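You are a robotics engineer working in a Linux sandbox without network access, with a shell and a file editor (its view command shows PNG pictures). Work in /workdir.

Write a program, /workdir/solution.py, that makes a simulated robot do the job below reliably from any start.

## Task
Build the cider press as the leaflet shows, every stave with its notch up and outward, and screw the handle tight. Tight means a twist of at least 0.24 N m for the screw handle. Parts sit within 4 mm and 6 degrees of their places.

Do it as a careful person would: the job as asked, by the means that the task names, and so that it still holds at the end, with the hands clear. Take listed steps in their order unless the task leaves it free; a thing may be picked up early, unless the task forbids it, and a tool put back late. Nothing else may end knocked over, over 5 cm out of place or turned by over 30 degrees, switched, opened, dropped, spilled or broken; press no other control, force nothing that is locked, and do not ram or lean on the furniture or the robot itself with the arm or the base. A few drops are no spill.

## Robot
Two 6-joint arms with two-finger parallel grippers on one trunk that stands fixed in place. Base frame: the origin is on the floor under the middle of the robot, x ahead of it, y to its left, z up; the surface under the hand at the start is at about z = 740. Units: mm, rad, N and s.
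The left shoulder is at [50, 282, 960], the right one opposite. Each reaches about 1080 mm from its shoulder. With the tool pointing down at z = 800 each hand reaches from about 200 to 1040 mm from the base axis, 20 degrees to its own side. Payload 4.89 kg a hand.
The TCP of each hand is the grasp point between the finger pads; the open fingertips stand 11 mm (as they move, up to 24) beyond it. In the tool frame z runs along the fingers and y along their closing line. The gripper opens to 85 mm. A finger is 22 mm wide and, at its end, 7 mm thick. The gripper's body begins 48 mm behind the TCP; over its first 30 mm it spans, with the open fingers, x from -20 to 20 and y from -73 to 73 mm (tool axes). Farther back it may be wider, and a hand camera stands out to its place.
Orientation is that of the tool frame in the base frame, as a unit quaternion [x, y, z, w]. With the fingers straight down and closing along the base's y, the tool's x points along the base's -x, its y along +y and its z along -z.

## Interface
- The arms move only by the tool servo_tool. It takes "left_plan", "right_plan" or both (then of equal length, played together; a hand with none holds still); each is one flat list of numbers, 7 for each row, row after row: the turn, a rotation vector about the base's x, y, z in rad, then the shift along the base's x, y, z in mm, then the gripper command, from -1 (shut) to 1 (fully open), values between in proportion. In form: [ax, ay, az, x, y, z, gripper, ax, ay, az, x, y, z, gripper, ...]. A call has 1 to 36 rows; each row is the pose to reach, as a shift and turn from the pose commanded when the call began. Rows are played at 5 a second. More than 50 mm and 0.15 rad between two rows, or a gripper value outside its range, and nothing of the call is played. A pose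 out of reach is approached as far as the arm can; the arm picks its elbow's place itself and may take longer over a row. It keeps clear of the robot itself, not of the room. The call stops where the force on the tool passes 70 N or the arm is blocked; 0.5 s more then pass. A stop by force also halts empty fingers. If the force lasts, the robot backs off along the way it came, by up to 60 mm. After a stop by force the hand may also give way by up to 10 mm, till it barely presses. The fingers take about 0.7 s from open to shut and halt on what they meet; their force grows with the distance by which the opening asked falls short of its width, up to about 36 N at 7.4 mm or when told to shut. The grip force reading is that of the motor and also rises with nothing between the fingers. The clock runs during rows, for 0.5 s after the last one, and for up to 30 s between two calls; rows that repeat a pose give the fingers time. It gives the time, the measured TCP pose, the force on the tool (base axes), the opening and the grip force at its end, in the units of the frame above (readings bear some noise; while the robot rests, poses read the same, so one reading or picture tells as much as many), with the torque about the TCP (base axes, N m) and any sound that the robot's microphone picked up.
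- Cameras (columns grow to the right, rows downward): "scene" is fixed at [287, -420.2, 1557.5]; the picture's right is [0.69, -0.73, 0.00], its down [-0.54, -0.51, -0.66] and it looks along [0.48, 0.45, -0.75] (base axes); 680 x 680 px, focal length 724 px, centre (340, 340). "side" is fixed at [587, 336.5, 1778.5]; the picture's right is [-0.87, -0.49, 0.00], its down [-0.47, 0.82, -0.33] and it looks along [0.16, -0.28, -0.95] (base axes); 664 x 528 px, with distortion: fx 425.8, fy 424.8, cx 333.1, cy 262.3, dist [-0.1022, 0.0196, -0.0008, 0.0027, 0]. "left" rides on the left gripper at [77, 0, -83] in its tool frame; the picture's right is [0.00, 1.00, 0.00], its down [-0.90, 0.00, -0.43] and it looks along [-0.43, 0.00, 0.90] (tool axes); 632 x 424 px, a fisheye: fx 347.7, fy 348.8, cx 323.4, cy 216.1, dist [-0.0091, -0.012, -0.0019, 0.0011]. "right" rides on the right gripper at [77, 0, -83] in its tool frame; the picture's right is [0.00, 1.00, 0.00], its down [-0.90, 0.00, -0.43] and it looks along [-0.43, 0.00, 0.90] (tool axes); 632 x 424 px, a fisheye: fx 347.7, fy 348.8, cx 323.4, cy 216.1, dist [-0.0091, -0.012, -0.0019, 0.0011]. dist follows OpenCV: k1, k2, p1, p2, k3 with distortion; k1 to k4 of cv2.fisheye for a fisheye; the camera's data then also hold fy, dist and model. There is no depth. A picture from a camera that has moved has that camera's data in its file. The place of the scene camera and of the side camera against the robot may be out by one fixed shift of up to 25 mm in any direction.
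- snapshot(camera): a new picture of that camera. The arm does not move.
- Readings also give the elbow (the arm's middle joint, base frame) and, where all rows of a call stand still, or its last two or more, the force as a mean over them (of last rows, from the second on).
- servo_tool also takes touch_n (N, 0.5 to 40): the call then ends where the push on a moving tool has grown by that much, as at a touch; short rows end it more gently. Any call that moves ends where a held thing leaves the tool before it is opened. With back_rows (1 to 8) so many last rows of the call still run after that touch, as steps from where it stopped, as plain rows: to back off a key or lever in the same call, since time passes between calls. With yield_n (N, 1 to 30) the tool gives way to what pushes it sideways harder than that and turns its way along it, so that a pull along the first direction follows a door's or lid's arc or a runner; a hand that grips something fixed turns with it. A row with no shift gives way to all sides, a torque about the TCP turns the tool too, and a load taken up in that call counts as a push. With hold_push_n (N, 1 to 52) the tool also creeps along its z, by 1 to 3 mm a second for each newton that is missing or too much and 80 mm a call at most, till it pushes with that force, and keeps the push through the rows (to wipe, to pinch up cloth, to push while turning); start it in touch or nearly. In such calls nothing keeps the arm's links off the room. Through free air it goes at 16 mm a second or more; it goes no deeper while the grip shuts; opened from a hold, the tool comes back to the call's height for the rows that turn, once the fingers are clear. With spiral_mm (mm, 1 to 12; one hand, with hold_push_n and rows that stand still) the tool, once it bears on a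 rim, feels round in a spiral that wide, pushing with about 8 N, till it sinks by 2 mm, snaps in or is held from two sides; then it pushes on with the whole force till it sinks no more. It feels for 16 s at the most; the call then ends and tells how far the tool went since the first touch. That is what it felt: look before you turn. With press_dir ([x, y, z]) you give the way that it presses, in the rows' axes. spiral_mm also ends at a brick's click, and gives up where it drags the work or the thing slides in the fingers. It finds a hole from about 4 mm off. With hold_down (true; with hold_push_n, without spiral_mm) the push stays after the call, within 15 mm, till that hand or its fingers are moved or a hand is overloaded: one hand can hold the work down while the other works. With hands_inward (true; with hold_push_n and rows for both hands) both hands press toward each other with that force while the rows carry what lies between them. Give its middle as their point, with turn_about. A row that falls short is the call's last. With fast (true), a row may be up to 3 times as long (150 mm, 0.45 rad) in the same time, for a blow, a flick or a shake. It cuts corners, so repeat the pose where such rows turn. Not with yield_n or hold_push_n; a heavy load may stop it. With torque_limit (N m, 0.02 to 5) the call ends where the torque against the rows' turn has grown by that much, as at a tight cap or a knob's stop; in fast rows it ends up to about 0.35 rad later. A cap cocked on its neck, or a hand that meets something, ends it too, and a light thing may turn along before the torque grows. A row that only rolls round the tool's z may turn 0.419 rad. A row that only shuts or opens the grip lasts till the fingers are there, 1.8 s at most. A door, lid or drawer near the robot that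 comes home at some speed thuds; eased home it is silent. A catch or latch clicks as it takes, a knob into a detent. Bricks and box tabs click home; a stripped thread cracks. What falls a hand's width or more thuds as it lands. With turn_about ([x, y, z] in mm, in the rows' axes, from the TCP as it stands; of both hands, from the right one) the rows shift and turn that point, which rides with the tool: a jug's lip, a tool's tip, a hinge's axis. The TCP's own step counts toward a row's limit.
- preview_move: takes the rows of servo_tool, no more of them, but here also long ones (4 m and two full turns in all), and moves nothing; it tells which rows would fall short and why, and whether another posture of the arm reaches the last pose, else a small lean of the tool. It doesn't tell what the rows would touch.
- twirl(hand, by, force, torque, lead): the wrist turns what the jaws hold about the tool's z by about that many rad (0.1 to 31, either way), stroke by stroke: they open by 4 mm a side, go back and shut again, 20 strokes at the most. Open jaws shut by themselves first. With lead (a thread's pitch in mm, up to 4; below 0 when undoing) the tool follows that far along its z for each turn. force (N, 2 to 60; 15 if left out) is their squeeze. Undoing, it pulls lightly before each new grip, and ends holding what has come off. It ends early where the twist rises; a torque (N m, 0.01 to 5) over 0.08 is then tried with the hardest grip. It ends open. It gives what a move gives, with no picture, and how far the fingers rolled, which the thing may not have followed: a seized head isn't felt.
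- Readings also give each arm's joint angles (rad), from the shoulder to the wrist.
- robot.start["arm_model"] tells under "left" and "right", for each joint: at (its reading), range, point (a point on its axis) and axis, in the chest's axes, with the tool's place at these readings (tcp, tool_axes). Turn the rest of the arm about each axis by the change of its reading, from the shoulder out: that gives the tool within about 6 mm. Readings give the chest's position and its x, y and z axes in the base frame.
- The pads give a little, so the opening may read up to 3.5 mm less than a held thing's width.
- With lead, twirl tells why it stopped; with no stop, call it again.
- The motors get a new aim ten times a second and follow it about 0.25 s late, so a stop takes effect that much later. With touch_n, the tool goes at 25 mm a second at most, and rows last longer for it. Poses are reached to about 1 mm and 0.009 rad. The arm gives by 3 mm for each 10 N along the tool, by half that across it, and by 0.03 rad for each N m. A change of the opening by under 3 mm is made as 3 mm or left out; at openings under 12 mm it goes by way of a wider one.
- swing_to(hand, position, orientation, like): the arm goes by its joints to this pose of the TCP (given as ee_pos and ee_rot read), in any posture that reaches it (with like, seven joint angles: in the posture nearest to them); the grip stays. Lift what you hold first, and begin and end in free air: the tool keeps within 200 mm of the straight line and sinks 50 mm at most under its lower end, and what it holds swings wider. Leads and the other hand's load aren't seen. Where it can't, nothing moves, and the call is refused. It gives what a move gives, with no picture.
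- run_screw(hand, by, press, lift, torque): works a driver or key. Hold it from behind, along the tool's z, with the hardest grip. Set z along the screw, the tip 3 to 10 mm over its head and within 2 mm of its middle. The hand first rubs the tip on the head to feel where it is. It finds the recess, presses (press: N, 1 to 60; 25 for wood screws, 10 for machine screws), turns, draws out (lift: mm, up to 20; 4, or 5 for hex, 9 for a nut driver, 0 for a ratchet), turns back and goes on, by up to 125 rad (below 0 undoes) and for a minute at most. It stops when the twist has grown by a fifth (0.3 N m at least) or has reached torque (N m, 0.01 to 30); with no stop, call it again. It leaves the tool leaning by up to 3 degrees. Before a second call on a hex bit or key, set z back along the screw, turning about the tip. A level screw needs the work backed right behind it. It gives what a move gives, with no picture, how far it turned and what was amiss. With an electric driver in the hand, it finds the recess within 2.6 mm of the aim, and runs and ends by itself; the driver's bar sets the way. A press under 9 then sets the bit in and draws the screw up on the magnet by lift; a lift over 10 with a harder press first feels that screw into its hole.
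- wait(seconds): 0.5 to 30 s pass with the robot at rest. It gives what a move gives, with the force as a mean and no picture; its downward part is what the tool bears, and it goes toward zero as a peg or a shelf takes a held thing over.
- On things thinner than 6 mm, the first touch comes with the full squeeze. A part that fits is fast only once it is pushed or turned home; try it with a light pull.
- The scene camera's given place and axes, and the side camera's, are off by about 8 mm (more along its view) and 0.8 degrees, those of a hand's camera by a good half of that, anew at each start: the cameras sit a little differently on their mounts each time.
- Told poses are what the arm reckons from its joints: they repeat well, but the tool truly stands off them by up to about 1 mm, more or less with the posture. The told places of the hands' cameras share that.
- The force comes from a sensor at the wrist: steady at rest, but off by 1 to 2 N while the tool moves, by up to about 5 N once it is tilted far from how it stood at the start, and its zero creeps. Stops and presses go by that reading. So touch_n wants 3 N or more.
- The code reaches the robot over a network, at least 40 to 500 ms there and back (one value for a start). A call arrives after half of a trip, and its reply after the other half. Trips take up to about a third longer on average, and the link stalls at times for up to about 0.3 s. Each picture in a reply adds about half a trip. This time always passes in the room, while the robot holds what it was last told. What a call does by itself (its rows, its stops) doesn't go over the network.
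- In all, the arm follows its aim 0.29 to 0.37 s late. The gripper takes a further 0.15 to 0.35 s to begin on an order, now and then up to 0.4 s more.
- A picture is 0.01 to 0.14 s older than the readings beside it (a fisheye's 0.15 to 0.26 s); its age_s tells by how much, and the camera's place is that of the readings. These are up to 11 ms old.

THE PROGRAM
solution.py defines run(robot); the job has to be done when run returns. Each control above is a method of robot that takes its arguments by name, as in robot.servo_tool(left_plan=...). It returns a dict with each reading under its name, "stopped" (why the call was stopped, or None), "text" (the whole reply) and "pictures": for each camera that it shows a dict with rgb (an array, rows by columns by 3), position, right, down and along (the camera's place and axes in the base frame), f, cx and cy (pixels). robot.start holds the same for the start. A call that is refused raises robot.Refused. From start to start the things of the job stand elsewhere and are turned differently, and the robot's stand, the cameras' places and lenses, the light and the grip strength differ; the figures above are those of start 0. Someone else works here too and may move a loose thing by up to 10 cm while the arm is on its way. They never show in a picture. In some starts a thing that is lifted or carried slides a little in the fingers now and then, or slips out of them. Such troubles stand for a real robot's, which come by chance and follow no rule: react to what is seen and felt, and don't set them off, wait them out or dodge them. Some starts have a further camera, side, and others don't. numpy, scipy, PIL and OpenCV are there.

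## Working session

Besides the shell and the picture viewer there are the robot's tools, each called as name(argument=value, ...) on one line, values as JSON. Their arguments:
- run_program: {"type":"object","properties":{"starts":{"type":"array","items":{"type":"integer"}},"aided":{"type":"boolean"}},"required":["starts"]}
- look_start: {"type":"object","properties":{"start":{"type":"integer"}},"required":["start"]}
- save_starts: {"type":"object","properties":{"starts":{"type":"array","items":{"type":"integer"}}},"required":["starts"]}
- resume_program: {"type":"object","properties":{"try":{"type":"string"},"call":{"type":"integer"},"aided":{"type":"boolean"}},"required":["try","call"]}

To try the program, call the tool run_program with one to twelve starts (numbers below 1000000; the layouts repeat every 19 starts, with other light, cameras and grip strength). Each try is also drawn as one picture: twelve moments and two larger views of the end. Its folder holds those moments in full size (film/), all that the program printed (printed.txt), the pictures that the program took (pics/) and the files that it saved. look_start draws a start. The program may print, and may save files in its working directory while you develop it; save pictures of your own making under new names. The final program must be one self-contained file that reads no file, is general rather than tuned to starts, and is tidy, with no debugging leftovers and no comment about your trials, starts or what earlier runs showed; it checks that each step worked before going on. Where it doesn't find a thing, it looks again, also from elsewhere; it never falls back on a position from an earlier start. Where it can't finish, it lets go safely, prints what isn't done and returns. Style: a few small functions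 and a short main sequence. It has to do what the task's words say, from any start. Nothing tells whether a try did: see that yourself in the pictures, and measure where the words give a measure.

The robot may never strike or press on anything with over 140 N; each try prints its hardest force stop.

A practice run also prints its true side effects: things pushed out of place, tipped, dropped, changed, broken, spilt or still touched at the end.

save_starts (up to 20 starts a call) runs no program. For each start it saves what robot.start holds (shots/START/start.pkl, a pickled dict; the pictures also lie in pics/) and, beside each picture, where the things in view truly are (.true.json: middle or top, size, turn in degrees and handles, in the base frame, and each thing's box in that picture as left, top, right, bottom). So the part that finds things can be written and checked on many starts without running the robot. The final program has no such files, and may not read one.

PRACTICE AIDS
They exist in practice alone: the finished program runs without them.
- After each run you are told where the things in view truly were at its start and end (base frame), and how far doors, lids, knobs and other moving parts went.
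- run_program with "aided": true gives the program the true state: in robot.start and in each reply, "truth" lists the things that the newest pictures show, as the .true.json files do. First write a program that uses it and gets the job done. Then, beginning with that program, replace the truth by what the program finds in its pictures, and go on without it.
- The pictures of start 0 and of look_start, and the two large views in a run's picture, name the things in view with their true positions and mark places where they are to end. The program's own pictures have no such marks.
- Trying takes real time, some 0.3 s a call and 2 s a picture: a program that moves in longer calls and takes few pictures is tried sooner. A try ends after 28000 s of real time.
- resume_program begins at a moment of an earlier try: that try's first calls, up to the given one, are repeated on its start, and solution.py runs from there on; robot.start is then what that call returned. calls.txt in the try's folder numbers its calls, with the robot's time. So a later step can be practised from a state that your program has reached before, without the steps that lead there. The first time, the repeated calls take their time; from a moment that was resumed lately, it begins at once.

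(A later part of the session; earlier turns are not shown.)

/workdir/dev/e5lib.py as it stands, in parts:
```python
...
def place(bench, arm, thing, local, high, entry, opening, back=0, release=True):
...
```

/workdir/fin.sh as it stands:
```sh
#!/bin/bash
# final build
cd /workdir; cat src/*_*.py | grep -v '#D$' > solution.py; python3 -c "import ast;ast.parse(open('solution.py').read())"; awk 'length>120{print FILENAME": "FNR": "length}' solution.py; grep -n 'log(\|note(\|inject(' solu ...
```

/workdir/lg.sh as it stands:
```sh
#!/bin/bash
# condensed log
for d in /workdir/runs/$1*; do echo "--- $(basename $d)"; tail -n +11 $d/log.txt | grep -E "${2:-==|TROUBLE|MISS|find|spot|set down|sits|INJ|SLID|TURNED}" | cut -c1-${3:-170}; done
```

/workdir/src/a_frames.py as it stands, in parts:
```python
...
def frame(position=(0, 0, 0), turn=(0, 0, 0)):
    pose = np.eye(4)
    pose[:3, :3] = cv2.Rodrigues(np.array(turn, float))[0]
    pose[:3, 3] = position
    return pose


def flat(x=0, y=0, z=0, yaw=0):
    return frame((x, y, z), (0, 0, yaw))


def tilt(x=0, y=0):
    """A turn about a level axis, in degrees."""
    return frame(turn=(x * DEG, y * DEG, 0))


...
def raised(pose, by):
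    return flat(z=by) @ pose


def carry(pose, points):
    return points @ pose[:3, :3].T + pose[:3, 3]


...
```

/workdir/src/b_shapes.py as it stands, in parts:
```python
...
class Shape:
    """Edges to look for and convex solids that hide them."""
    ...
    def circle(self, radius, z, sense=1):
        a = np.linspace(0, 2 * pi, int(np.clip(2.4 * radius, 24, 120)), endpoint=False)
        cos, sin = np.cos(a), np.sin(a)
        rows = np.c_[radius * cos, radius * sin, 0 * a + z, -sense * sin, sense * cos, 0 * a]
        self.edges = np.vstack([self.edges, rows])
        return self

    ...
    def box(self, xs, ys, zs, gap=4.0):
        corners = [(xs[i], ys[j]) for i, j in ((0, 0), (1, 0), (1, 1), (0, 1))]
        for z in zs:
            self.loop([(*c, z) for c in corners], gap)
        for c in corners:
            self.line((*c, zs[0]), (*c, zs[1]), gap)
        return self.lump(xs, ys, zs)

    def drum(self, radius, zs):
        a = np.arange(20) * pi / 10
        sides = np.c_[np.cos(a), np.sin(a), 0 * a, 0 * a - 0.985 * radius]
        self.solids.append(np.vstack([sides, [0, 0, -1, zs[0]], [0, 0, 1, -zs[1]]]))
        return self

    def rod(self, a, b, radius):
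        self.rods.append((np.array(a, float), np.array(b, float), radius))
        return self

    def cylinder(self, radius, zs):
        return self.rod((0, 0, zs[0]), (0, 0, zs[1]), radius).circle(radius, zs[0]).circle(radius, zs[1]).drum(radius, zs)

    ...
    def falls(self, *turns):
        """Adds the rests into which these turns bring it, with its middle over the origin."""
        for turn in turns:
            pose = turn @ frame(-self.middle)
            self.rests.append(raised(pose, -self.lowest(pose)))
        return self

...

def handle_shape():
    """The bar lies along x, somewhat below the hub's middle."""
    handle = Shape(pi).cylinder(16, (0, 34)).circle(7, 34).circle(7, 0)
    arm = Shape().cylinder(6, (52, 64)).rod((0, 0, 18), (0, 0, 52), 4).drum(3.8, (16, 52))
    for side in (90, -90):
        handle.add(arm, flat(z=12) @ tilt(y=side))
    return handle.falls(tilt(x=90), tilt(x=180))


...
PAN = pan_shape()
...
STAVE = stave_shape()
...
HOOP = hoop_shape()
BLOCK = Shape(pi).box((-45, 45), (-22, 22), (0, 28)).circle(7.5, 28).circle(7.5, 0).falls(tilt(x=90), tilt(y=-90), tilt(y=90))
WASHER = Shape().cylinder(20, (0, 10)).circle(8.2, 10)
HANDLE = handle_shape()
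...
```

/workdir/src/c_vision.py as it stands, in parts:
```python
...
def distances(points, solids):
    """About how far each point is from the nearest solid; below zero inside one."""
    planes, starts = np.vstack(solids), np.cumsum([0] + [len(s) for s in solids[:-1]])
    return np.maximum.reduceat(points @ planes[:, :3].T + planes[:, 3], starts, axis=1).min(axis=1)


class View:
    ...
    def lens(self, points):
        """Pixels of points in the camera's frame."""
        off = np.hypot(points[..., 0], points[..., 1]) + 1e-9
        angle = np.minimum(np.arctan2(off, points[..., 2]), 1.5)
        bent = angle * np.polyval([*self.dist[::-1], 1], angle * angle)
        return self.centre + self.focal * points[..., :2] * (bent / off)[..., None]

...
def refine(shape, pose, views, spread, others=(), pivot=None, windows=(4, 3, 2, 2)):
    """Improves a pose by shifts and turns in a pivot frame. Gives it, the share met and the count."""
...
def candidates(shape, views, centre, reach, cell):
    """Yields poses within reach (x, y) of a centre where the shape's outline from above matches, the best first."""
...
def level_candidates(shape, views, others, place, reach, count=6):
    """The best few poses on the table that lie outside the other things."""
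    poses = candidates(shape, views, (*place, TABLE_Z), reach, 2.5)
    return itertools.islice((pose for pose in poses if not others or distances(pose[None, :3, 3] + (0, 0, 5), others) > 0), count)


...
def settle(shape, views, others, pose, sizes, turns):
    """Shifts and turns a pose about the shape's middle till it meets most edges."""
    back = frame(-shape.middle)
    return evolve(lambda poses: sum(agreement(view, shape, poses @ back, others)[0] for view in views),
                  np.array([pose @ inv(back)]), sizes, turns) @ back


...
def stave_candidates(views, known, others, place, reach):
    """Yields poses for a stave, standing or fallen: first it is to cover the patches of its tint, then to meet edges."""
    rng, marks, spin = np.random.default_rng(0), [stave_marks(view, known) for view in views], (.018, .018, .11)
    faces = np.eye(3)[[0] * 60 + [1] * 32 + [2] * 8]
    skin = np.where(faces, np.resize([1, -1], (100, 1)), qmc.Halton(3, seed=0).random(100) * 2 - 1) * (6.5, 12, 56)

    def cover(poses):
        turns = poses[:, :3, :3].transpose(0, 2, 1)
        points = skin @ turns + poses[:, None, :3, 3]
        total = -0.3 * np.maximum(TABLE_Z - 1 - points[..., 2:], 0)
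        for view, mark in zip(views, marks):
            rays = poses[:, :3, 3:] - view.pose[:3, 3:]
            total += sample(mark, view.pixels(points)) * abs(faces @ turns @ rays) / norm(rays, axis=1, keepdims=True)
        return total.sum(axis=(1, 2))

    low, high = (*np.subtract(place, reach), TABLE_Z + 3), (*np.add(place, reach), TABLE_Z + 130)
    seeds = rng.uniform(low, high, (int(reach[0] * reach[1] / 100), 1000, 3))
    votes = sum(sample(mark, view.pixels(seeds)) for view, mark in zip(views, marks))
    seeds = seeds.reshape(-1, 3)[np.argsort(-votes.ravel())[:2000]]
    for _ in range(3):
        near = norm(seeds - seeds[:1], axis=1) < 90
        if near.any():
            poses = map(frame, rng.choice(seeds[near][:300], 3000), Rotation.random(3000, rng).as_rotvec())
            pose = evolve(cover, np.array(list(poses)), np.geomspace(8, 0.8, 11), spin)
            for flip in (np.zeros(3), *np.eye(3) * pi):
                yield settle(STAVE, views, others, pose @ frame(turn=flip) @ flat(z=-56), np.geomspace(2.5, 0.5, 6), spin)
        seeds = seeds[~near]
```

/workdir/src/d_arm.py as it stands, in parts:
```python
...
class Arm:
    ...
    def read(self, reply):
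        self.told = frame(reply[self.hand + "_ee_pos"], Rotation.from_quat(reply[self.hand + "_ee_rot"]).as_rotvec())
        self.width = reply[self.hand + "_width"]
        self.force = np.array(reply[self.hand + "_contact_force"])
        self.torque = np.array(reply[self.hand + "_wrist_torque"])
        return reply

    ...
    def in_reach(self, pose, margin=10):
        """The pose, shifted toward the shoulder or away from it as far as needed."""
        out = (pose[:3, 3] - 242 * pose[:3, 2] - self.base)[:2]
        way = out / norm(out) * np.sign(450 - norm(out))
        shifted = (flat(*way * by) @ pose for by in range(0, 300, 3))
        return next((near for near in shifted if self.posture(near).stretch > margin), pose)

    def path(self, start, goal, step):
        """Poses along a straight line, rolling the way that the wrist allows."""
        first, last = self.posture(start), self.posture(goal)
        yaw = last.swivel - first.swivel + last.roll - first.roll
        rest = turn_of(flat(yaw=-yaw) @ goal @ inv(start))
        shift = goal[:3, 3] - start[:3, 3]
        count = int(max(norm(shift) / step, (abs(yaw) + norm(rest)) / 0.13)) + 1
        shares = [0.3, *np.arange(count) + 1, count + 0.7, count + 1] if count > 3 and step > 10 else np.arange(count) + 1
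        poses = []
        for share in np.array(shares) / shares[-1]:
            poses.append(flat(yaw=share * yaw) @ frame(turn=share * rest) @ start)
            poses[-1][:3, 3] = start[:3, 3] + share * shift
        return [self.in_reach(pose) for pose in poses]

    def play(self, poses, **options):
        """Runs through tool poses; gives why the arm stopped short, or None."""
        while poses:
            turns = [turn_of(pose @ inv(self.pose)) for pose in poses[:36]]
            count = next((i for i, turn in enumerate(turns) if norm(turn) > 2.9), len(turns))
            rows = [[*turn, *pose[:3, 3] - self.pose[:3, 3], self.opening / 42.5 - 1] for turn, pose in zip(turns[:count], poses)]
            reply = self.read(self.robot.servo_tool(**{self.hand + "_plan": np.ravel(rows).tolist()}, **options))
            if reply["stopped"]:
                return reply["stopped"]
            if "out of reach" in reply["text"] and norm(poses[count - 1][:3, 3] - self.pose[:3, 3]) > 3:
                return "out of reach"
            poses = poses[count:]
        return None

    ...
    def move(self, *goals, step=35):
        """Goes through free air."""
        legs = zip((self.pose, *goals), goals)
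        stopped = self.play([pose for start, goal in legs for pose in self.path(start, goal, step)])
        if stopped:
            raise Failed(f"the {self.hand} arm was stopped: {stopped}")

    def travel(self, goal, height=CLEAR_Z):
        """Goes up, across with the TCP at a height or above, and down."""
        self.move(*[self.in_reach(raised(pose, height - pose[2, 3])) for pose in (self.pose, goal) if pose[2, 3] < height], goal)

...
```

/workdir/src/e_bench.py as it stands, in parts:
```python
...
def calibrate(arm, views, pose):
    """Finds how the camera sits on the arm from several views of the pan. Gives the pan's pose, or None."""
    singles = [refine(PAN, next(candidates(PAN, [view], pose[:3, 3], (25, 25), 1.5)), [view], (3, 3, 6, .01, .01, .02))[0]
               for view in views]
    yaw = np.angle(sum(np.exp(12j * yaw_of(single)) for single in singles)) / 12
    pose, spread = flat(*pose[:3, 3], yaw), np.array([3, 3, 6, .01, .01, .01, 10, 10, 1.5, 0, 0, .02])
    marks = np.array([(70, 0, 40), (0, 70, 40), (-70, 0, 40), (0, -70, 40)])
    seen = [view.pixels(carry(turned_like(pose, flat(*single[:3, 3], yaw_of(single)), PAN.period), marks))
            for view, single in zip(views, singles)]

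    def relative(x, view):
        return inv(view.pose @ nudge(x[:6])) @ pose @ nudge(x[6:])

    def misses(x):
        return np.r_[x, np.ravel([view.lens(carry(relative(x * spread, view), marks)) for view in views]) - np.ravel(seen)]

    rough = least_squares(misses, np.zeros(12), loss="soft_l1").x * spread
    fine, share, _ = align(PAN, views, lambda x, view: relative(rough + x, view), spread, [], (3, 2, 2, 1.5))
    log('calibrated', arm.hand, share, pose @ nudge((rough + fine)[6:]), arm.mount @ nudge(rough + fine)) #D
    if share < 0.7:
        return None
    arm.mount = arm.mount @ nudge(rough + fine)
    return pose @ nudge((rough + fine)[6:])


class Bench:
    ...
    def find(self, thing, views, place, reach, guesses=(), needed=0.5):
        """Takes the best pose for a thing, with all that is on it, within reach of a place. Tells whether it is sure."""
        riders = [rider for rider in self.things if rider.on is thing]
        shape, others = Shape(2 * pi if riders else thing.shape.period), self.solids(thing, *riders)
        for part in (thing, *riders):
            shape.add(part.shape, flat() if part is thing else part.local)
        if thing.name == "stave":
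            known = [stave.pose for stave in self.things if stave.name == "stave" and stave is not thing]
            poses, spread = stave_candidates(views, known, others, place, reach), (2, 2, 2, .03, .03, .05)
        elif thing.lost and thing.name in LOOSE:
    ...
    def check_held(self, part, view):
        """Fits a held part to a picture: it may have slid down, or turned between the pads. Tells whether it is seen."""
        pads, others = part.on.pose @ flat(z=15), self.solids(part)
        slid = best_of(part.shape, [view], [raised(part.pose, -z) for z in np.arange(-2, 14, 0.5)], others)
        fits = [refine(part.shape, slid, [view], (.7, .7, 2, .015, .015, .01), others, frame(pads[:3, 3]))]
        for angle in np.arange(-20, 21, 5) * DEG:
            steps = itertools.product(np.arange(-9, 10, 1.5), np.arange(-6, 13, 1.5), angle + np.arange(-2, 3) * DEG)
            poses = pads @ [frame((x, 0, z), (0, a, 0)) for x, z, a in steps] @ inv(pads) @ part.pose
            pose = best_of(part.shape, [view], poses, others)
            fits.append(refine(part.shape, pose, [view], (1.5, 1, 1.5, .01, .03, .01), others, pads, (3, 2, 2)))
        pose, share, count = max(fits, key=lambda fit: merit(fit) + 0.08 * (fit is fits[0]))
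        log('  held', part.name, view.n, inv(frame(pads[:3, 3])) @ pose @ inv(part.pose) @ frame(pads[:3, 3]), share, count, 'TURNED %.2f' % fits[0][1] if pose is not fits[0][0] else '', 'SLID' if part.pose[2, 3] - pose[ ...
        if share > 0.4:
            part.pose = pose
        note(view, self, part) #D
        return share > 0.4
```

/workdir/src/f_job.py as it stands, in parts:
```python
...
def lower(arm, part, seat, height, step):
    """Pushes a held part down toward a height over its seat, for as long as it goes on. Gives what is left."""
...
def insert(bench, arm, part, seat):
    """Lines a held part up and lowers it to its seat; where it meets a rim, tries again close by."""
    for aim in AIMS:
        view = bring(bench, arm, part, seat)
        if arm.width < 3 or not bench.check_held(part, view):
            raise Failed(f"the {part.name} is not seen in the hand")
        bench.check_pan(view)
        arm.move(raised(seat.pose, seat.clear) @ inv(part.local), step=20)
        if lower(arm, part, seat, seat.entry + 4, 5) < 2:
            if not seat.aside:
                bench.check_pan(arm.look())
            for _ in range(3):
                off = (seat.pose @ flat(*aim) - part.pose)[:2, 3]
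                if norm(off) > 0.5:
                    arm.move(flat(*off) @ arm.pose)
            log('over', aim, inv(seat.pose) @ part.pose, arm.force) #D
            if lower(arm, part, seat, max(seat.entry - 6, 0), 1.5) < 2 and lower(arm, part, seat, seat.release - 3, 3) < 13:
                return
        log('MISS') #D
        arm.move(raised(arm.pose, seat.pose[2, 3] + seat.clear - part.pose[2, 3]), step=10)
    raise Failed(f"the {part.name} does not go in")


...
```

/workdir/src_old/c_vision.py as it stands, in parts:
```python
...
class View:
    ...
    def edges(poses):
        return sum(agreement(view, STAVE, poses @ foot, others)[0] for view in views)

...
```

```bash
cd /workdir; python3 - <<'E'
def sub(f,a,b):
    s=open(f).read(); assert s.count(a)==1,(f,a,s.count(a)); open(f,'w').write(s.replace(a,b))
B,C,D,E_,F='src/b_shapes.py','src/c_vision.py','src/d_arm.py','src/e_bench.py','src/f_job.py'
sub(B,'''        return self.rod((0, 0, zs[0]), (0, 0, zs[1]), radius).circle(radius, zs[0]).circle(radius, zs[1]).drum(radius, zs)''',
'''        self.rod((0, 0, zs[0]), (0, 0, zs[1]), radius).drum(radius, zs)
        return self.circle(radius, zs[0]).circle(radius, zs[1])''')
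sub(B,'''BLOCK = Shape(pi).box((-45, 45), (-22, 22), (0, 28)).circle(7.5, 28).circle(7.5, 0).falls(tilt(x=90), tilt(y=-90), tilt(y=90))
''','''BLOCK = block_shape()
''')
sub(B,'''def handle_shape():''','''def block_shape():
    block = Shape(pi).box((-45, 45), (-22, 22), (0, 28)).circle(7.5, 28).circle(7.5, 0)
    return block.falls(tilt(x=90), tilt(y=-90), tilt(y=90))


def handle_shape():''')
sub(C,'''    return itertools.islice((pose for pose in poses if not others or distances(pose[None, :3, 3] + (0, 0, 5), others) > 0), count)''',
'''    free = (pose for pose in poses if not others or distances(pose[None, :3, 3] + (0, 0, 5), others) > 0)
    return itertools.islice(free, count)''')
sub(C,'''"""Yields poses for a stave, standing or fallen: first it is to cover the patches of its tint, then to meet edges."""''',
'''"""Yields poses for a stave, standing or fallen: first it is to cover patches of its tint, then to meet edges."""''')
sub(C,'''                yield settle(STAVE, views, others, pose @ frame(turn=flip) @ flat(z=-56), np.geomspace(2.5, 0.5, 6), spin)''',
'''                flipped = pose @ frame(turn=flip) @ flat(z=-56)
                yield settle(STAVE, views, others, flipped, np.geomspace(2.5, 0.5, 6), spin)''')
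sub(D,'''        shares = [0.3, *np.arange(count) + 1, count + 0.7, count + 1] if count > 3 and step > 10 else np.arange(count) + 1
        poses = []
''','''        shares, poses = np.arange(count) + 1, []
        if count > 3 and step > 10:
            shares = [0.3, *shares, count + 0.7, count + 1]     # a gentle start and end
''')
sub(D,'''            rows = [[*turn, *pose[:3, 3] - self.pose[:3, 3], self.opening / 42.5 - 1] for turn, pose in zip(turns[:count], poses)]
''','''            rows = [[*turn, *pose[:3, 3] - self.pose[:3, 3], self.opening / 42.5 - 1]
                    for turn, pose in zip(turns[:count], poses)]
''')
sub(D,'''        self.move(*[self.in_reach(raised(pose, height - pose[2, 3])) for pose in (self.pose, goal) if pose[2, 3] < height], goal)''',
'''        low = [pose for pose in (self.pose, goal) if pose[2, 3] < height]
        self.move(*[self.in_reach(raised(pose, height - pose[2, 3])) for pose in low], goal)''')
sub(E_,'''    singles = [refine(PAN, next(candidates(PAN, [view], pose[:3, 3], (25, 25), 1.5)), [view], (3, 3, 6, .01, .01, .02))[0]
               for view in views]
''','''    starts = [next(candidates(PAN, [view], pose[:3, 3], (25, 25), 1.5)) for view in views]
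    singles = [refine(PAN, start, [view], (3, 3, 6, .01, .01, .02))[0] for start, view in zip(starts, views)]
''')
sub(E_,'''        return np.r_[x, np.ravel([view.lens(carry(relative(x * spread, view), marks)) for view in views]) - np.ravel(seen)]''',
'''        expected = [view.lens(carry(relative(x * spread, view), marks)) for view in views]
        return np.r_[x, np.ravel(expected) - np.ravel(seen)]''')
sub(E_,'''"""Takes the best pose for a thing, with all that is on it, within reach of a place. Tells whether it is sure."""''',
'''"""Takes the best pose for a thing, with all that is on it, in reach of a place. Tells whether it is sure."""''')
sub(E_,'''"""Fits a held part to a picture: it may have slid down, or turned between the pads. Tells whether it is seen."""''',
'''"""Fits a held part to a picture: it may have slid or turned between the pads. Tells whether it is seen."""''')
sub(F,'''            if lower(arm, part, seat, max(seat.entry - 6, 0), 1.5) < 2 and lower(arm, part, seat, seat.release - 3, 3) < 13:
''','''            entered = lower(arm, part, seat, max(seat.entry - 6, 0), 1.5) < 2
            if entered and lower(arm, part, seat, seat.release - 3, 3) < 13:
''')
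E
./fin.sh; ./mk.sh
```

```text
521:    return -np.diff(np.log(colours + 8), axis=-1)
1283 solution.py
```

run_program(starts=[119,133,120,121,122,124,125,126,127,128])

```text
start 119: the program ran to its end; ended at 1178 s after 565 calls; force stops 0; side effects: none; picture: runs/027_start119/film.png
truly, at the start (base frame, mm): cider press pan middle [407.0, -12.0, 840.0], turned -81.0 degrees; basket stave middle [548.0, 377.0, 806.0], turned 168.0 degrees; basket stave middle [540.0, 340.0, 806.0], turned 168.0 degrees; basket stave middle [532.0, 303.0, 806.0], turned 168.0 degrees; basket stave middle [524.0, 265.0, 806.0], turned 168.0 degrees; basket stave middle [517.0, 228.0, 806.0], turned 168.0 degrees; basket stave middle [509.0, 191.0, 806.0], turned 168.0 degrees; basket stave middle [532.0, -208.0, 806.0], turned -176.0 degrees; basket stave middle [534.0, -246.0, 806.0], turned -176.0 degrees; basket stave middle [537.0, -284.0, 806.0], turned -176.0 degrees; basket stave middle [539.0, -322.0, 806.0], turned -176.0 degrees; basket stave middle [542.0, -360.0, 806.0], turned -176.0 degrees; basket stave middle [544.0, -398.0, 806.0], turned -176.0 degrees; basket hoop middle [328.0, 255.0, 750.0], turned 36.0 degrees; pressing plate middle [410.0, -200.0, 792.0], turned -90.0 degrees; pressing block middle [429.0, -409.0, 754.0], turned 82.0 degrees
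truly, at the end (base frame, mm): cider press pan middle [407.0, -12.0, 840.0], turned -81.0 degrees; basket stave middle [467.0, 28.0, 820.0], turned 39.0 degrees; basket stave middle [430.0, -70.0, 820.0], turned -81.0 degrees; basket stave middle [441.0, 47.0, 820.0], turned 69.0 degrees; basket stave middle [382.0, 37.0, 820.0], turned 129.0 degrees; basket stave middle [477.0, -31.0, 820.0], turned -21.0 degrees; basket stave middle [458.0, -57.0, 820.0], turned -51.0 degrees; basket stave middle [410.0, 50.0, 820.0], turned 99.0 degrees; basket stave middle [479.0, -1.0, 820.0], turned 9.0 degrees; basket stave middle [364.0, 12.0, 820.0], turned 159.0 degrees; basket stave middle [360.0, -20.0, 820.0], turned -171.0 degrees; basket stave middle [373.0, -48.0, 820.0], turned -140.0 degrees; basket stave middle [399.0, -66.0, 820.0], turned -111.0 degrees; basket hoop middle [420.0, -10.0, 866.0], turned 99.0 degrees; pressing plate middle [419.0, -10.0, 832.0], turned -36.0 degrees; pressing block middle [419.0, -11.0, 898.0], turned -81.0 degrees
The press is built and its handle is tight.

start 133: the program ran to its end; ended at 1544 s after 615 calls; force stops 0; side effects: none; picture: runs/027_start133/film.png
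truly, at the start (base frame, mm): cider press pan middle [752.0, 99.0, 840.0], turned -85.0 degrees; basket stave middle [878.0, 444.0, 806.0], turned 165.0 degrees; basket stave middle [869.0, 408.0, 806.0], turned 165.0 degrees; basket stave middle [859.0, 371.0, 806.0], turned 165.0 degrees; basket stave middle [849.0, 334.0, 806.0], turned 165.0 degrees; basket stave middle [840.0, 297.0, 806.0], turned 165.0 degrees; basket stave middle [830.0, 260.0, 806.0], turned 165.0 degrees; basket stave middle [834.0, -132.0, 806.0], turned -179.0 degrees; basket stave middle [834.0, -170.0, 806.0], turned -179.0 degrees; basket stave middle [835.0, -208.0, 806.0], turned -179.0 degrees; basket stave middle [835.0, -246.0, 806.0], turned -179.0 degrees; basket stave middle [835.0, -284.0, 806.0], turned -179.0 degrees; basket stave middle [836.0, -322.0, 806.0], turned -179.0 degrees; basket hoop middle [680.0, 374.0, 750.0], turned 100.0 degrees; pressing plate middle [714.0, -131.0, 792.0], turned -87.0 degrees; pressing block middle [688.0, -355.0, 754.0], turned 21.0 degrees
truly, at the end (base frame, mm): cider press pan middle [752.0, 99.0, 840.0], turned -85.0 degrees; basket stave middle [814.0, 135.0, 820.0], turned 35.0 degrees; basket stave middle [825.0, 105.0, 820.0], turned 4.0 degrees; basket stave middle [790.0, 155.0, 820.0], turned 65.0 degrees; basket stave middle [759.0, 160.0, 820.0], turned 95.0 degrees; basket stave middle [730.0, 150.0, 820.0], turned 124.0 degrees; basket stave middle [715.0, 66.0, 820.0], turned -146.0 degrees; basket stave middle [710.0, 126.0, 820.0], turned 155.0 degrees; basket stave middle [704.0, 95.0, 820.0], turned -175.0 degrees; basket stave middle [799.0, 50.0, 820.0], turned -56.0 degrees; basket stave middle [770.0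, 40.0, 820.0], turned -85.0 degrees; basket stave middle [739.0, 46.0, 820.0], turned -115.0 degrees; basket stave middle [819.0, 74.0, 820.0], turned -25.0 degrees; basket hoop middle [764.0, 99.0, 866.0], turned 96.0 degrees; pressing plate middle [765.0, 100.0, 832.0], turned -70.0 degrees; pressing block middle [765.0, 99.0, 898.0], turned 96.0 degrees
the left arm was stopped: stopped in row 5 (left hand): the held thing left the tool; the commanded pose is now the measured one
the right arm was stopped: stopped in row 8 (right hand): the held thing left the tool; the commanded pose is now the measured one
the right arm was stopped: stopped in row 5 (right hand): the held thing left the tool; the commanded pose is now the measured one
The press is built and its handle is tight.

start 120: the program ran to its end; ended at 1332 s after 642 calls; force stops 0; side effects: none; picture: runs/027_start120/film.png
truly, at the start (base frame, mm): cider press pan middle [640.0, 43.0, 840.0], turned 94.0 degrees; basket stave middle [667.0, 391.0, 806.0], turned 174.0 degrees; basket stave middle [663.0, 353.0, 806.0], turned 174.0 degrees; basket stave middle [659.0, 316.0, 806.0], turned 174.0 degrees; basket stave middle [655.0, 278.0, 806.0], turned 174.0 degrees; basket stave middle [651.0, 240.0, 806.0], turned 174.0 degrees; basket stave middle [647.0, 202.0, 806.0], turned 174.0 degrees; basket stave middle [733.0, -112.0, 806.0], turned 174.0 degrees; basket stave middle [729.0, -150.0, 806.0], turned 174.0 degrees; basket stave middle [725.0, -187.0, 806.0], turned 174.0 degrees; basket stave middle [721.0, -225.0, 806.0], turned 174.0 degrees; basket stave middle [717.0, -263.0, 806.0], turned 174.0 degrees; basket stave middle [713.0, -301.0, 806.0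], turned 174.0 degrees; basket hoop middle [459.0, 289.0, 750.0], turned 75.0 degrees; pressing plate middle [603.0, -207.0, 792.0], turned -87.0 degrees; pressing block middle [644.0, -427.0, 754.0], turned 143.0 degrees
truly, at the end (base frame, mm): cider press pan middle [640.0, 43.0, 840.0], turned 94.0 degrees; basket stave middle [687.0, 47.0, 820.0], turned 4.0 degrees; basket stave middle [572.0, 68.0, 820.0], turned 154.0 degrees; basket stave middle [677.0, 76.0, 820.0], turned 34.0 degrees; basket stave middle [632.0, -19.0, 820.0], turned -86.0 degrees; basket stave middle [682.0, 16.0, 820.0], turned -26.0 degrees; basket stave middle [661.0, -8.0, 820.0], turned -56.0 degrees; basket stave middle [622.0, 102.0, 820.0], turned 94.0 degrees; basket stave middle [653.0, 97.0, 820.0], turned 65.0 degrees; basket stave middle [601.0, -13.0, 820.0], turned -116.0 degrees; basket stave middle [577.0, 8.0, 820.0], turned -145.0 degrees; basket stave middle [593.0, 92.0, 820.0], turned 124.0 degrees; basket stave middle [567.0, 37.0, 820.0], turned -176.0 degrees; basket hoop middle [627.0, 41.0, 866.0], turned 95.0 degrees; pressing plate middle [626.0, 42.0, 832.0], turned -71.0 degrees; pressing block middle [628.0, 42.0, 898.0], turned -85.0 degrees
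the right arm was stopped: stopped in row 17 (right hand): the held thing left the tool; the commanded pose is now the measured one
the right arm was stopped: stopped in row 6 (right hand): the held thing left the tool; the commanded pose is now the measured one
The press is built and its handle is tight.

start 121: the program ran to its end; ended at 1305 s after 548 calls; force stops 0; side effects: none; picture: runs/027_start121/film.png
truly, at the start (base frame, mm): cider press pan middle [552.0, 94.0, 840.0], turned 112.0 degrees; basket stave middle [626.0, 528.0, 806.0], turned -173.0 degrees; basket stave middle [631.0, 490.0, 806.0], turned -173.0 degrees; basket stave middle [635.0, 452.0, 806.0], turned -173.0 degrees; basket stave middle [640.0, 415.0, 806.0], turned -173.0 degrees; basket stave middle [644.0, 377.0, 806.0], turned -173.0 degrees; basket stave middle [648.0, 339.0, 806.0], turned -173.0 degrees; basket stave middle [681.0, -131.0, 806.0], turned 169.0 degrees; basket stave middle [674.0, -168.0, 806.0], turned 169.0 degrees; basket stave middle [666.0, -206.0, 806.0], turned 169.0 degrees; basket stave middle [659.0, -243.0, 806.0], turned 169.0 degrees; basket stave middle [652.0, -280.0, 806.0], turned 169.0 degrees; basket stave middle [645.0, -318.0, 806.0], turned 169.0 degrees; basket hoop middle [465.0, 373.0, 750.0], turned -96.0 degrees; pressing plate middle [515.0, -154.0, 792.0], turned 68.0 degrees; pressing block middle [427.0, -323.0, 754.0], turned 96.0 degrees
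truly, at the end (base frame, mm): cider press pan middle [552.0, 94.0, 840.0], turned 112.0 degrees; basket stave middle [517.0, 145.0, 820.0], turned 112.0 degrees; basket stave middle [493.0, 126.0, 820.0], turned 143.0 degrees; basket stave middle [600.0, 82.0, 820.0], turned -8.0 degrees; basket stave middle [484.0, 66.0, 820.0], turned -157.0 degrees; basket stave middle [588.0, 53.0, 820.0], turned -38.0 degrees; basket stave middle [564.0, 33.0, 820.0], turned -68.0 degrees; basket stave middle [548.0, 149.0, 820.0], turned 82.0 degrees; basket stave middle [503.0, 41.0, 820.0], turned -128.0 degrees; basket stave middle [577.0, 137.0, 820.0], turned 52.0 degrees; basket stave middle [596.0, 113.0, 820.0], turned 22.0 degrees; basket stave middle [532.0, 29.0, 820.0], turned -98.0 degrees; basket stave middle [481.0, 97.0, 820.0], turned 172.0 degrees; basket hoop middle [541.0, 89.0, 866.0], turned -67.0 degrees; pressing plate middle [539.0, 90.0, 832.0], turned 89.0 degrees; pressing block middle [541.0, 89.0, 898.0], turned -67.0 degrees
The press is built and its handle is tight.

start 122: the program ran to its end; ended at 1268 s after 565 calls; force stops 0; side effects: none; picture: runs/027_start122/film.png
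truly, at the start (base frame, mm): cider press pan middle [538.0, 40.0, 840.0], turned -93.0 degrees; basket stave middle [712.0, 379.0, 806.0], turned -163.0 degrees; basket stave middle [724.0, 342.0, 806.0], turned -163.0 degrees; basket stave middle [735.0, 306.0, 806.0], turned -163.0 degrees; basket stave middle [746.0, 270.0, 806.0], turned -163.0 degrees; basket stave middle [758.0, 234.0, 806.0], turned -163.0 degrees; basket stave middle [769.0, 197.0, 806.0], turned -163.0 degrees; basket stave middle [769.0, -116.0, 806.0], turned 168.0 degrees; basket stave middle [761.0, -153.0, 806.0], turned 168.0 degrees; basket stave middle [753.0, -190.0, 806.0], turned 168.0 degrees; basket stave middle [745.0, -227.0, 806.0], turned 168.0 degrees; basket stave middle [738.0, -265.0, 806.0], turned 168.0 degrees; basket stave middle [730.0, -302.0, 806.0], turned 168.0 degrees; basket hoop middle [488.0, 315.0, 750.0], turned -107.0 degrees; pressing plate middle [620.0, -185.0, 792.0], turned -89.0 degrees; pressing block middle [612.0, -379.0, 754.0], turned -105.0 degrees
truly, at the end (base frame, mm): cider press pan middle [538.0, 40.0, 840.0], turned -93.0 degrees; basket stave middle [605.0, 67.0, 820.0], turned 27.0 degrees; basket stave middle [579.0, -15.0, 820.0], turned -63.0 degrees; basket stave middle [500.0, 72.0, 820.0], turned 147.0 degrees; basket stave middle [491.0, 43.0, 820.0], turned 177.0 degrees; basket stave middle [497.0, 12.0, 820.0], turned -152.0 degrees; basket stave middle [517.0, -11.0, 820.0], turned -122.0 degrees; basket stave middle [554.0, 100.0, 820.0], turned 87.0 degrees; basket stave middle [548.0, -21.0, 820.0], turned -93.0 degrees; basket stave middle [584.0, 90.0, 820.0], turned 57.0 degrees; basket stave middle [602.0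, 7.0, 820.0], turned -33.0 degrees; basket stave middle [523.0, 93.0, 820.0], turned 117.0 degrees; basket stave middle [611.0, 36.0, 820.0], turned -3.0 degrees; basket hoop middle [551.0, 39.0, 866.0], turned -94.0 degrees; pressing plate middle [551.0, 39.0, 832.0], turned -78.0 degrees; pressing block middle [551.0, 39.0, 898.0], turned -93.0 degrees
The press is built and its handle is tight.

start 124: the program ran to its end; ended at 1218 s after 557 calls; force stops 0; side effects: none; picture: runs/027_start124/film.png
truly, at the start (base frame, mm): cider press pan middle [368.0, 135.0, 840.0], turned -85.0 degrees; basket stave middle [569.0, 483.0, 806.0], turned 174.0 degrees; basket stave middle [565.0, 445.0, 806.0], turned 174.0 degrees; basket stave middle [561.0, 407.0, 806.0], turned 174.0 degrees; basket stave middle [558.0, 369.0, 806.0], turned 174.0 degrees; basket stave middle [554.0, 332.0, 806.0], turned 174.0 degrees; basket stave middle [550.0, 294.0, 806.0], turned 174.0 degrees; basket stave middle [597.0, -71.0, 806.0], turned 161.0 degrees; basket stave middle [585.0, -107.0, 806.0], turned 161.0 degrees; basket stave middle [573.0, -143.0, 806.0], turned 161.0 degrees; basket stave middle [561.0, -179.0, 806.0], turned 161.0 degrees; basket stave middle [548.0, -215.0, 806.0], turned 161.0 degrees; basket stave middle [536.0, -251.0, 806.0], turned 161.0 degrees; basket hoop middle [373.0, 423.0, 750.0], turned -48.0 degrees; pressing plate middle [394.0, -194.0, 792.0], turned 55.0 degrees; pressing block middle [569.0, 38.0, 754.0], turned 107.0 degrees
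truly, at the end (base frame, mm): cider press pan middle [368.0, 135.0, 840.0], turned -85.0 degrees; basket stave middle [430.0, 171.0, 820.0], turned 35.0 degrees; basket stave middle [441.0, 142.0, 820.0], turned 6.0 degrees; basket stave middle [406.0, 191.0, 820.0], turned 65.0 degrees; basket stave middle [375.0, 197.0, 820.0], turned 95.0 degrees; basket stave middle [345.0, 185.0, 820.0], turned 125.0 degrees; basket stave middle [326.0, 161.0, 820.0], turned 156.0 degrees; basket stave middle [331.0, 101.0, 820.0], turned -144.0 degrees; basket stave middle [387.0, 76.0, 820.0], turned -85.0 degrees; basket stave middle [356.0, 81.0, 820.0], turned -114.0 degrees; basket stave middle [321.0, 130.0, 820.0], turned -174.0 degrees; basket stave middle [436.0, 111.0, 820.0], turned -25.0 degrees; basket stave middle [415.0, 87.0, 820.0], turned -55.0 degrees; basket hoop middle [380.0, 136.0, 866.0], turned -83.0 degrees; pressing plate middle [380.0, 136.0, 832.0], turned 133.0 degrees; pressing block middle [381.0, 137.0, 898.0], turned 97.0 degrees
the washer is not where it was
The press is built and its handle is tight.

start 125: the program ran to its end; ended at 1114 s after 548 calls; force stops 0; side effects: none; picture: runs/027_start125/film.png
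truly, at the start (base frame, mm): cider press pan middle [689.0, 109.0, 840.0], turned 175.0 degrees; basket stave middle [633.0, 470.0, 806.0], turned -169.0 degrees; basket stave middle [640.0, 433.0, 806.0], turned -169.0 degrees; basket stave middle [647.0, 396.0, 806.0], turned -169.0 degrees; basket stave middle [654.0, 358.0, 806.0], turned -169.0 degrees; basket stave middle [661.0, 321.0, 806.0], turned -169.0 degrees; basket stave middle [668.0, 284.0, 806.0], turned -169.0 degrees; basket stave middle [763.0, -76.0, 806.0], turned -180.0 degrees; basket stave middle [763.0, -114.0, 806.0], turned -180.0 degrees; basket stave middle [763.0, -152.0, 806.0], turned -180.0 degrees; basket stave middle [764.0, -190.0, 806.0], turned -180.0 degrees; basket stave middle [764.0, -228.0, 806.0], turned -180.0 degrees; basket stave middle [764.0, -266.0, 806.0], turned -180.0 degrees; basket hoop middle [458.0, 367.0, 750.0], turned 127.0 degrees; pressing plate middle [550.0, -115.0, 792.0], turned -91.0 degrees; pressing block middle [480.0, 110.0, 754.0], turned 18.0 degrees
truly, at the end (base frame, mm): cider press pan middle [689.0, 108.0, 840.0], turned 175.0 degrees; basket stave middle [748.0, 91.0, 820.0], turned -6.0 degrees; basket stave middle [737.0, 61.0, 820.0], turned -35.0 degrees; basket stave middle [743.0, 121.0, 820.0], turned 24.0 degrees; basket stave middle [722.0, 145.0, 820.0], turned 54.0 degrees; basket stave middle [712.0, 41.0, 820.0], turned -65.0 degrees; basket stave middle [681.0, 36.0, 820.0], turned -96.0 degrees; basket stave middle [628.0, 101.0, 820.0], turned 175.0 degrees; basket stave middle [693.0, 156.0, 820.0], turned 85.0 degrees; basket stave middle [632.0, 70.0, 820.0], turned -155.0 degrees; basket stave middle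 [662.0, 151.0, 820.0], turned 115.0 degrees; basket stave middle [653.0, 47.0, 820.0], turned -125.0 degrees; basket stave middle [638.0, 131.0, 820.0], turned 145.0 degrees; basket hoop middle [688.0, 97.0, 866.0], turned -6.0 degrees; pressing plate middle [687.0, 95.0, 832.0], turned -81.0 degrees; pressing block middle [687.0, 96.0, 898.0], turned -6.0 degrees
The press is built and its handle is tight.

start 126: the program ran to its end; ended at 1391 s after 540 calls; force stops 0; side effects: none; picture: runs/027_start126/film.png
truly, at the start (base frame, mm): cider press pan middle [491.0, 55.0, 840.0], turned 79.0 degrees; basket stave middle [717.0, 448.0, 806.0], turned 166.0 degrees; basket stave middle [708.0, 411.0, 806.0], turned 166.0 degrees; basket stave middle [699.0, 374.0, 806.0], turned 166.0 degrees; basket stave middle [689.0, 338.0, 806.0], turned 166.0 degrees; basket stave middle [680.0, 301.0, 806.0], turned 166.0 degrees; basket stave middle [670.0, 264.0, 806.0], turned 166.0 degrees; basket stave middle [570.0, -201.0, 806.0], turned -176.0 degrees; basket stave middle [573.0, -239.0, 806.0], turned -176.0 degrees; basket stave middle [576.0, -276.0, 806.0], turned -176.0 degrees; basket stave middle [579.0, -314.0, 806.0], turned -176.0 degrees; basket stave middle [582.0, -352.0, 806.0], turned -176.0 degrees; basket stave middle [585.0, -390.0, 806.0], turned -176.0 degrees; basket hoop middle [500.0, 357.0, 750.0], turned -98.0 degrees; pressing plate middle [695.0, -9.0, 792.0], turned -83.0 degrees; pressing block middle [459.0, -363.0, 754.0], turned 134.0 degrees
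truly, at the end (base frame, mm): cider press pan middle [491.0, 55.0, 840.0], turned 79.0 degrees; basket stave middle [536.0, 78.0, 820.0], turned 18.0 degrees; basket stave middle [498.0, 0.0, 820.0], turned -72.0 degrees; basket stave middle [518.0, 104.0, 820.0], turned 49.0 degrees; basket stave middle [524.0, 18.0, 820.0], turned -42.0 degrees; basket stave middle [538.0, 46.0, 820.0], turned -11.0 degrees; basket stave middle [466.0, -1.0, 820.0], turned -103.0 degrees; basket stave middle [490.0, 118.0, 820.0], turned 79.0 degrees; basket stave middle [459.0, 115.0, 820.0], turned 109.0 degrees; basket stave middle [433.0, 98.0, 820.0], turned 139.0 degrees; basket stave middle [419.0, 69.0, 820.0], turned 169.0 degrees; basket stave middle [422.0, 38.0, 820.0], turned -160.0 degrees; basket stave middle [439.0, 12.0, 820.0], turned -131.0 degrees; basket hoop middle [480.0, 58.0, 866.0], turned -101.0 degrees; pressing plate middle [479.0, 57.0, 832.0], turned -75.0 degrees; pressing block middle [479.0, 57.0, 898.0], turned -103.0 degrees
The press is built and its handle is tight.

start 127: the program ran to its end; ended at 1354 s after 650 calls; force stops 0; side effects: none; picture: runs/027_start127/film.png
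truly, at the start (base frame, mm): cider press pan middle [593.0, 55.0, 840.0], turned -91.0 degrees; basket stave middle [692.0, 464.0, 806.0], turned -170.0 degrees; basket stave middle [699.0, 427.0, 806.0], turned -170.0 degrees; basket stave middle [706.0, 389.0, 806.0], turned -170.0 degrees; basket stave middle [713.0, 352.0, 806.0], turned -170.0 degrees; basket stave middle [720.0, 314.0, 806.0], turned -170.0 degrees; basket stave middle [727.0, 277.0, 806.0], turned -170.0 degrees; basket stave middle [774.0, -77.0, 806.0], turned 178.0 degrees; basket stave middle [772.0, -115.0, 806.0], turned 178.0 degrees; basket stave middle [771.0, -153.0, 806.0], turned 178.0 degrees; basket stave middle [770.0, -191.0, 806.0], turned 178.0 degrees; basket stave middle [769.0, -229.0, 806.0], turned 178.0 degrees; basket stave middle [768.0, -267.0, 806.0], turned 178.0 degrees; basket hoop middle [502.0, 320.0, 750.0], turned -22.0 degrees; pressing plate middle [537.0, -152.0, 792.0], turned 98.0 degrees; pressing block middle [710.0, -392.0, 754.0], turned 63.0 degrees
truly, at the end (base frame, mm): cider press pan middle [593.0, 55.0, 840.0], turned -91.0 degrees; basket stave middle [666.0, 54.0, 820.0], turned -1.0 degrees; basket stave middle [605.0, -6.0, 820.0], turned -91.0 degrees; basket stave middle [659.0, 84.0, 820.0], turned 30.0 degrees; basket stave middle [635.0, 2.0, 820.0], turned -61.0 degrees; basket stave middle [658.0, 23.0, 820.0], turned -30.0 degrees; basket stave middle [636.0, 106.0, 820.0], turned 59.0 degrees; basket stave middle [607.0, 115.0, 820.0], turned 89.0 degrees; basket stave middle [576.0, 108.0, 820.0], turned 119.0 degrees; basket stave middle [554.0, 85.0, 820.0], turned 149.0 degrees; basket stave middle [545.0, 55.0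, 820.0], turned 179.0 degrees; basket stave middle [553.0, 25.0, 820.0], turned -151.0 degrees; basket stave middle [574.0, 3.0, 820.0], turned -121.0 degrees; basket hoop middle [606.0, 54.0, 866.0], turned -93.0 degrees; pressing plate middle [605.0, 54.0, 832.0], turned 104.0 degrees; pressing block middle [605.0, 54.0, 898.0], turned 89.0 degrees
the plate is not where it was
the left arm was stopped: stopped in row 19 (left hand): the held thing left the tool; the commanded pose is now the measured one
the right arm was stopped: stopped in row 20 (right hand): the held thing left the tool; the commanded pose is now the measured one
the right arm was stopped: stopped in row 5 (right hand): the held thing left the tool; the commanded pose is now the measured one
The press is built and its handle is tight.

start 128: the program ran to its end; ended at 1319 s after 569 calls; force stops 0; side effects: none; picture: runs/027_start128/film.png
truly, at the start (base frame, mm): cider press pan middle [580.0, 79.0, 840.0], turned -85.0 degrees; basket stave middle [755.0, 446.0, 806.0], turned 154.0 degrees; basket stave middle [739.0, 412.0, 806.0], turned 154.0 degrees; basket stave middle [722.0, 378.0, 806.0], turned 154.0 degrees; basket stave middle [705.0, 344.0, 806.0], turned 154.0 degrees; basket stave middle [688.0, 310.0, 806.0], turned 154.0 degrees; basket stave middle [671.0, 276.0, 806.0], turned 154.0 degrees; basket stave middle [775.0, -82.0, 806.0], turned 166.0 degrees; basket stave middle [766.0, -119.0, 806.0], turned 166.0 degrees; basket stave middle [756.0, -156.0, 806.0], turned 166.0 degrees; basket stave middle [747.0, -193.0, 806.0], turned 166.0 degrees; basket stave middle [738.0, -230.0, 806.0], turned 166.0 degrees; basket stave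 middle [729.0, -267.0, 806.0], turned 166.0 degrees; basket hoop middle [502.0, 351.0, 750.0], turned 116.0 degrees; pressing plate middle [595.0, -127.0, 792.0], turned -94.0 degrees; pressing block middle [550.0, -314.0, 754.0], turned 7.0 degrees
truly, at the end (base frame, mm): cider press pan middle [580.0, 79.0, 840.0], turned -85.0 degrees; basket stave middle [641.0, 115.0, 820.0], turned 36.0 degrees; basket stave middle [598.0, 20.0, 820.0], turned -84.0 degrees; basket stave middle [617.0, 135.0, 820.0], turned 65.0 degrees; basket stave middle [628.0, 31.0, 820.0], turned -54.0 degrees; basket stave middle [652.0, 86.0, 820.0], turned 6.0 degrees; basket stave middle [647.0, 55.0, 820.0], turned -24.0 degrees; basket stave middle [586.0, 140.0, 820.0], turned 95.0 degrees; basket stave middle [557.0, 129.0, 820.0], turned 125.0 degrees; basket stave middle [537.0, 105.0, 820.0], turned 155.0 degrees; basket stave middle [532.0, 75.0, 820.0], turned -175.0 degrees; basket stave middle [543.0, 45.0, 820.0], turned -144.0 degrees; basket stave middle [567.0, 24.0, 820.0], turned -115.0 degrees; basket hoop middle [591.0, 80.0, 866.0], turned 96.0 degrees; pressing plate middle [592.0, 79.0, 832.0], turned -70.0 degrees; pressing block middle [592.0, 79.0, 898.0], turned 95.0 degrees
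the right arm was stopped: stopped in row 5 (right hand): the held thing left the tool; the commanded pose is now the measured one
The press is built and its handle is tight.
```

```bash
cd /workdir; ls runs/027_start119; ./lg.sh 027 'TROUBLE|MISS|find (stave|plate|hoop|block|washer|handle|pan).*|spot|DETOUR|TURNED|level|twist 0.[3-9]' 125 | grep -v "^\(4[0-9]\|5[0-9]\|6[0-9]\|7[0-9]\): \(find\|level\)" | cut -c1-125
```

```text
calls.txt
film
film.png
log.txt
notes.pkl
pics
printed.txt
raw.txt
solution.py
views.pkl
--- 027_start119
90: MISS
560: twist 0.39
--- 027_start120
182: TROUBLE the right arm was stopped: stopped in row 17 (right hand): the held thing left the tool; the commanded pose is n
196: level stave [643.6 -139.5 740.7|0.1 -0.3 -179.9] 0.75 0.74
196: find stave [643.5 -139.3 740.0|-0.0 -0.0 -179.8] 0.86 635 0.74
505: TROUBLE the right arm was stopped: stopped in row 6 (right hand): the held thing left the tool; the commanded pose is no
519: level handle [457.6 -297.3 755.7|63.8 73.0 70.8] 0.64 0.60
519: find handle [457.5 -297.5 755.9|66.9 72.9 72.9] 0.67 846 0.60
519: == handle 11 right -169.38 DETOUR [457.5 -297.5 755.9|66.9 72.9 72.9] [0.0 11.9 17.0|90.0 -0.0 0.0]
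529: spot -125.76 [485.0 -212.0 755.9|0.0 127.3 127.3] [484.7 -195.0 768.1|0.0 180.0 -0.0]
539: == handle 11 right -85.13 DETOUR [484.0 -212.1 755.9|0.3 127.1 127.1] [0.0 16.3 37.8|100.8 100.8 -41.8]
549: spot 106.03 [545.0 -270.0 740.0|0.0 0.0 90.0] [528.8 -270.0 778.2|0.0 135.0 -0.0]
633: twist 0.35
637: twist 0.39
--- 027_start121
539: twist 0.37
543: twist 0.41
--- 027_start122
560: twist 0.40
--- 027_start124
442: TROUBLE the washer is not where it was
455: level washer [435.4 -21.6 739.4|-0.2 0.9 0.0] 0.73 0.73
455: find washer [435.4 -21.7 740.0|0.0 0.0 -0.0] 0.91 404 0.73
548: twist 0.36
552: twist 0.44
--- 027_start125
539: twist 0.38
543: twist 0.55
--- 027_start126
527: twist 0.31
531: twist 0.33
535: twist 0.40
--- 027_start127
76: TROUBLE the plate is not where it was
89: level plate [533.3 -89.3 739.7|-0.1 0.1 0.0] 0.85 0.85
89: find plate [533.3 -89.3 740.0|0.0 0.0 0.0] 0.92 1156 0.85
110: MISS
269: TROUBLE the left arm was stopped: stopped in row 19 (left hand): the held thing left the tool; the commanded pose is now
283: level stave [689.7 207.5 740.5|-0.1 0.2 137.3] 0.72 0.70
283: find stave [689.7 207.7 740.0|0.0 0.0 137.2] 0.82 627 0.70
489: TROUBLE the right arm was stopped: stopped in row 20 (right hand): the held thing left the tool; the commanded pose is n
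503: level block [581.7 -149.7 739.5|-0.6 -0.3 100.0] 0.68 0.68
503: find block [581.5 -149.6 740.0|0.0 0.0 99.9] 0.81 522 0.68
512: TROUBLE the right arm was stopped: stopped in row 5 (right hand): the held thing left the tool; the commanded pose is no
526: level block [584.3 -151.0 739.6|0.1 -0.2 107.3] 0.74 0.74
526: find block [584.2 -151.0 740.0|0.0 0.0 107.3] 0.89 507 0.74
641: twist 0.38
645: twist 0.45
--- 027_start128
328: TROUBLE the right arm was stopped: stopped in row 5 (right hand): the held thing left the tool; the commanded pose is no
342: find stave [747.7 -193.9 750.3|0.4 -0.1 165.2] 0.85 427 0.69
556: twist 0.32
560: twist 0.35
564: twist 0.46
--- 027_start133
202: TROUBLE the left arm was stopped: stopped in row 5 (left hand): the held thing left the tool; the commanded pose is now 
216: find stave [877.8 442.8 749.4|0.2 0.6 164.9] 0.87 485 0.72
449: TROUBLE the right arm was stopped: stopped in row 8 (right hand): the held thing left the tool; the commanded pose is no
463: level block [688.0 -353.5 739.8|-1.8 -0.0 19.9] 0.75 0.73
463: find block [687.8 -352.7 740.0|0.0 0.0 20.0] 0.87 508 0.73
496: TROUBLE the right arm was stopped: stopped in row 5 (right hand): the held thing left the tool; the commanded pose is no
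510: level washer [613.8 -79.8 740.3|-0.2 1.3 0.0] 0.74 0.73
510: find washer [614.1 -79.7 740.0|0.0 0.0 -0.0] 0.92 387 0.73
606: twist 0.31
610: twist 0.39
```

```bash
cd /workdir; for d in runs/027*; do echo $d $(grep -E "fits rack" $d/log.txt | sed -n '4p;8p' | sed 's/.*rack//') $(grep -E "find rack" $d/log.txt | awk '{print $NF}') "|" $(grep -E "^[0-9]+: find (hoop|plate|block|handle|washer)" $d/log.txt | head -5 | awk '{print $NF}') "| cal" $(grep calibrated $d/log.txt | awk '{print $4}') "| spout" $(grep spout $d/log.txt | head -1| tr -d '()' | tr ' ' '\n' | tail -12 | sort -r | head -2); done
```

```text
runs/027_start119 (0.76 0.68 0.66 0.59) (0.71 0.63 0.62 0.56) 0.68 0.75 0.62 0.72 | 0.59 0.64 0.68 0.56 0.76 | cal 0.93 0.91 | spout 0.11 0.03
runs/027_start120 (0.77 0.68 0.67 0.59) (0.79 0.69 0.67 0.60) 0.73 0.77 0.73 0.79 | 0.64 0.80 0.71 0.69 0.75 | cal 0.91 0.94 | spout 0.25 0.04
runs/027_start121 (0.81 0.70 0.69 0.61) (0.78 0.66 0.65 0.57) 0.79 0.81 0.67 0.78 | 0.63 0.78 0.64 0.67 0.68 | cal 0.90 0.91 | spout 0.24 0.01
runs/027_start122 (0.80 0.69 0.67 0.60) (0.77 0.66 0.64 0.62) 0.78 0.80 0.78 0.77 | 0.64 0.78 0.72 0.73 0.77 | cal 0.87 0.88 | spout 0.21 0.03
runs/027_start124 (0.75 0.67 0.64 0.58) (0.77 0.67 0.66 0.60) 0.66 0.75 0.66 0.77 | 0.62 0.76 0.61 0.61 0.69 | cal 0.92 0.92 | spout 0.23 0.02
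runs/027_start125 (0.77 0.67 0.65 0.57) (0.80 0.71 0.69 0.60) 0.76 0.77 0.73 0.81 | 0.58 0.83 0.68 0.74 0.73 | cal 0.93 0.94 | spout 0.23 0.03
runs/027_start126 (0.77 0.68 0.66 0.59) (0.80 0.69 0.69 0.60) 0.70 0.77 0.66 0.80 | 0.65 0.76 0.68 0.61 0.73 | cal 0.91 0.93 | spout 0.29 0.02
runs/027_start127 (0.76 0.66 0.65 0.56) (0.78 0.70 0.67 0.63) 0.70 0.76 0.56 0.76 | 0.69 0.55 0.60 0.55 0.60 | cal 0.93 0.93 | spout 0.18 0.02
runs/027_start128 (0.71 0.62 0.61 0.56) (0.81 0.69 0.67 0.59) 0.68 0.70 0.51 0.80 | 0.65 0.58 0.53 0.53 0.64 | cal 0.92 0.91 | spout 0.19 0.01
runs/027_start133 (0.83 0.72 0.71 0.61) (0.80 0.70 0.69 0.59) 0.81 0.83 0.78 0.79 | 0.65 0.75 0.64 0.66 0.79 | cal 0.91 0.92 | spout 0.21 0.02
```

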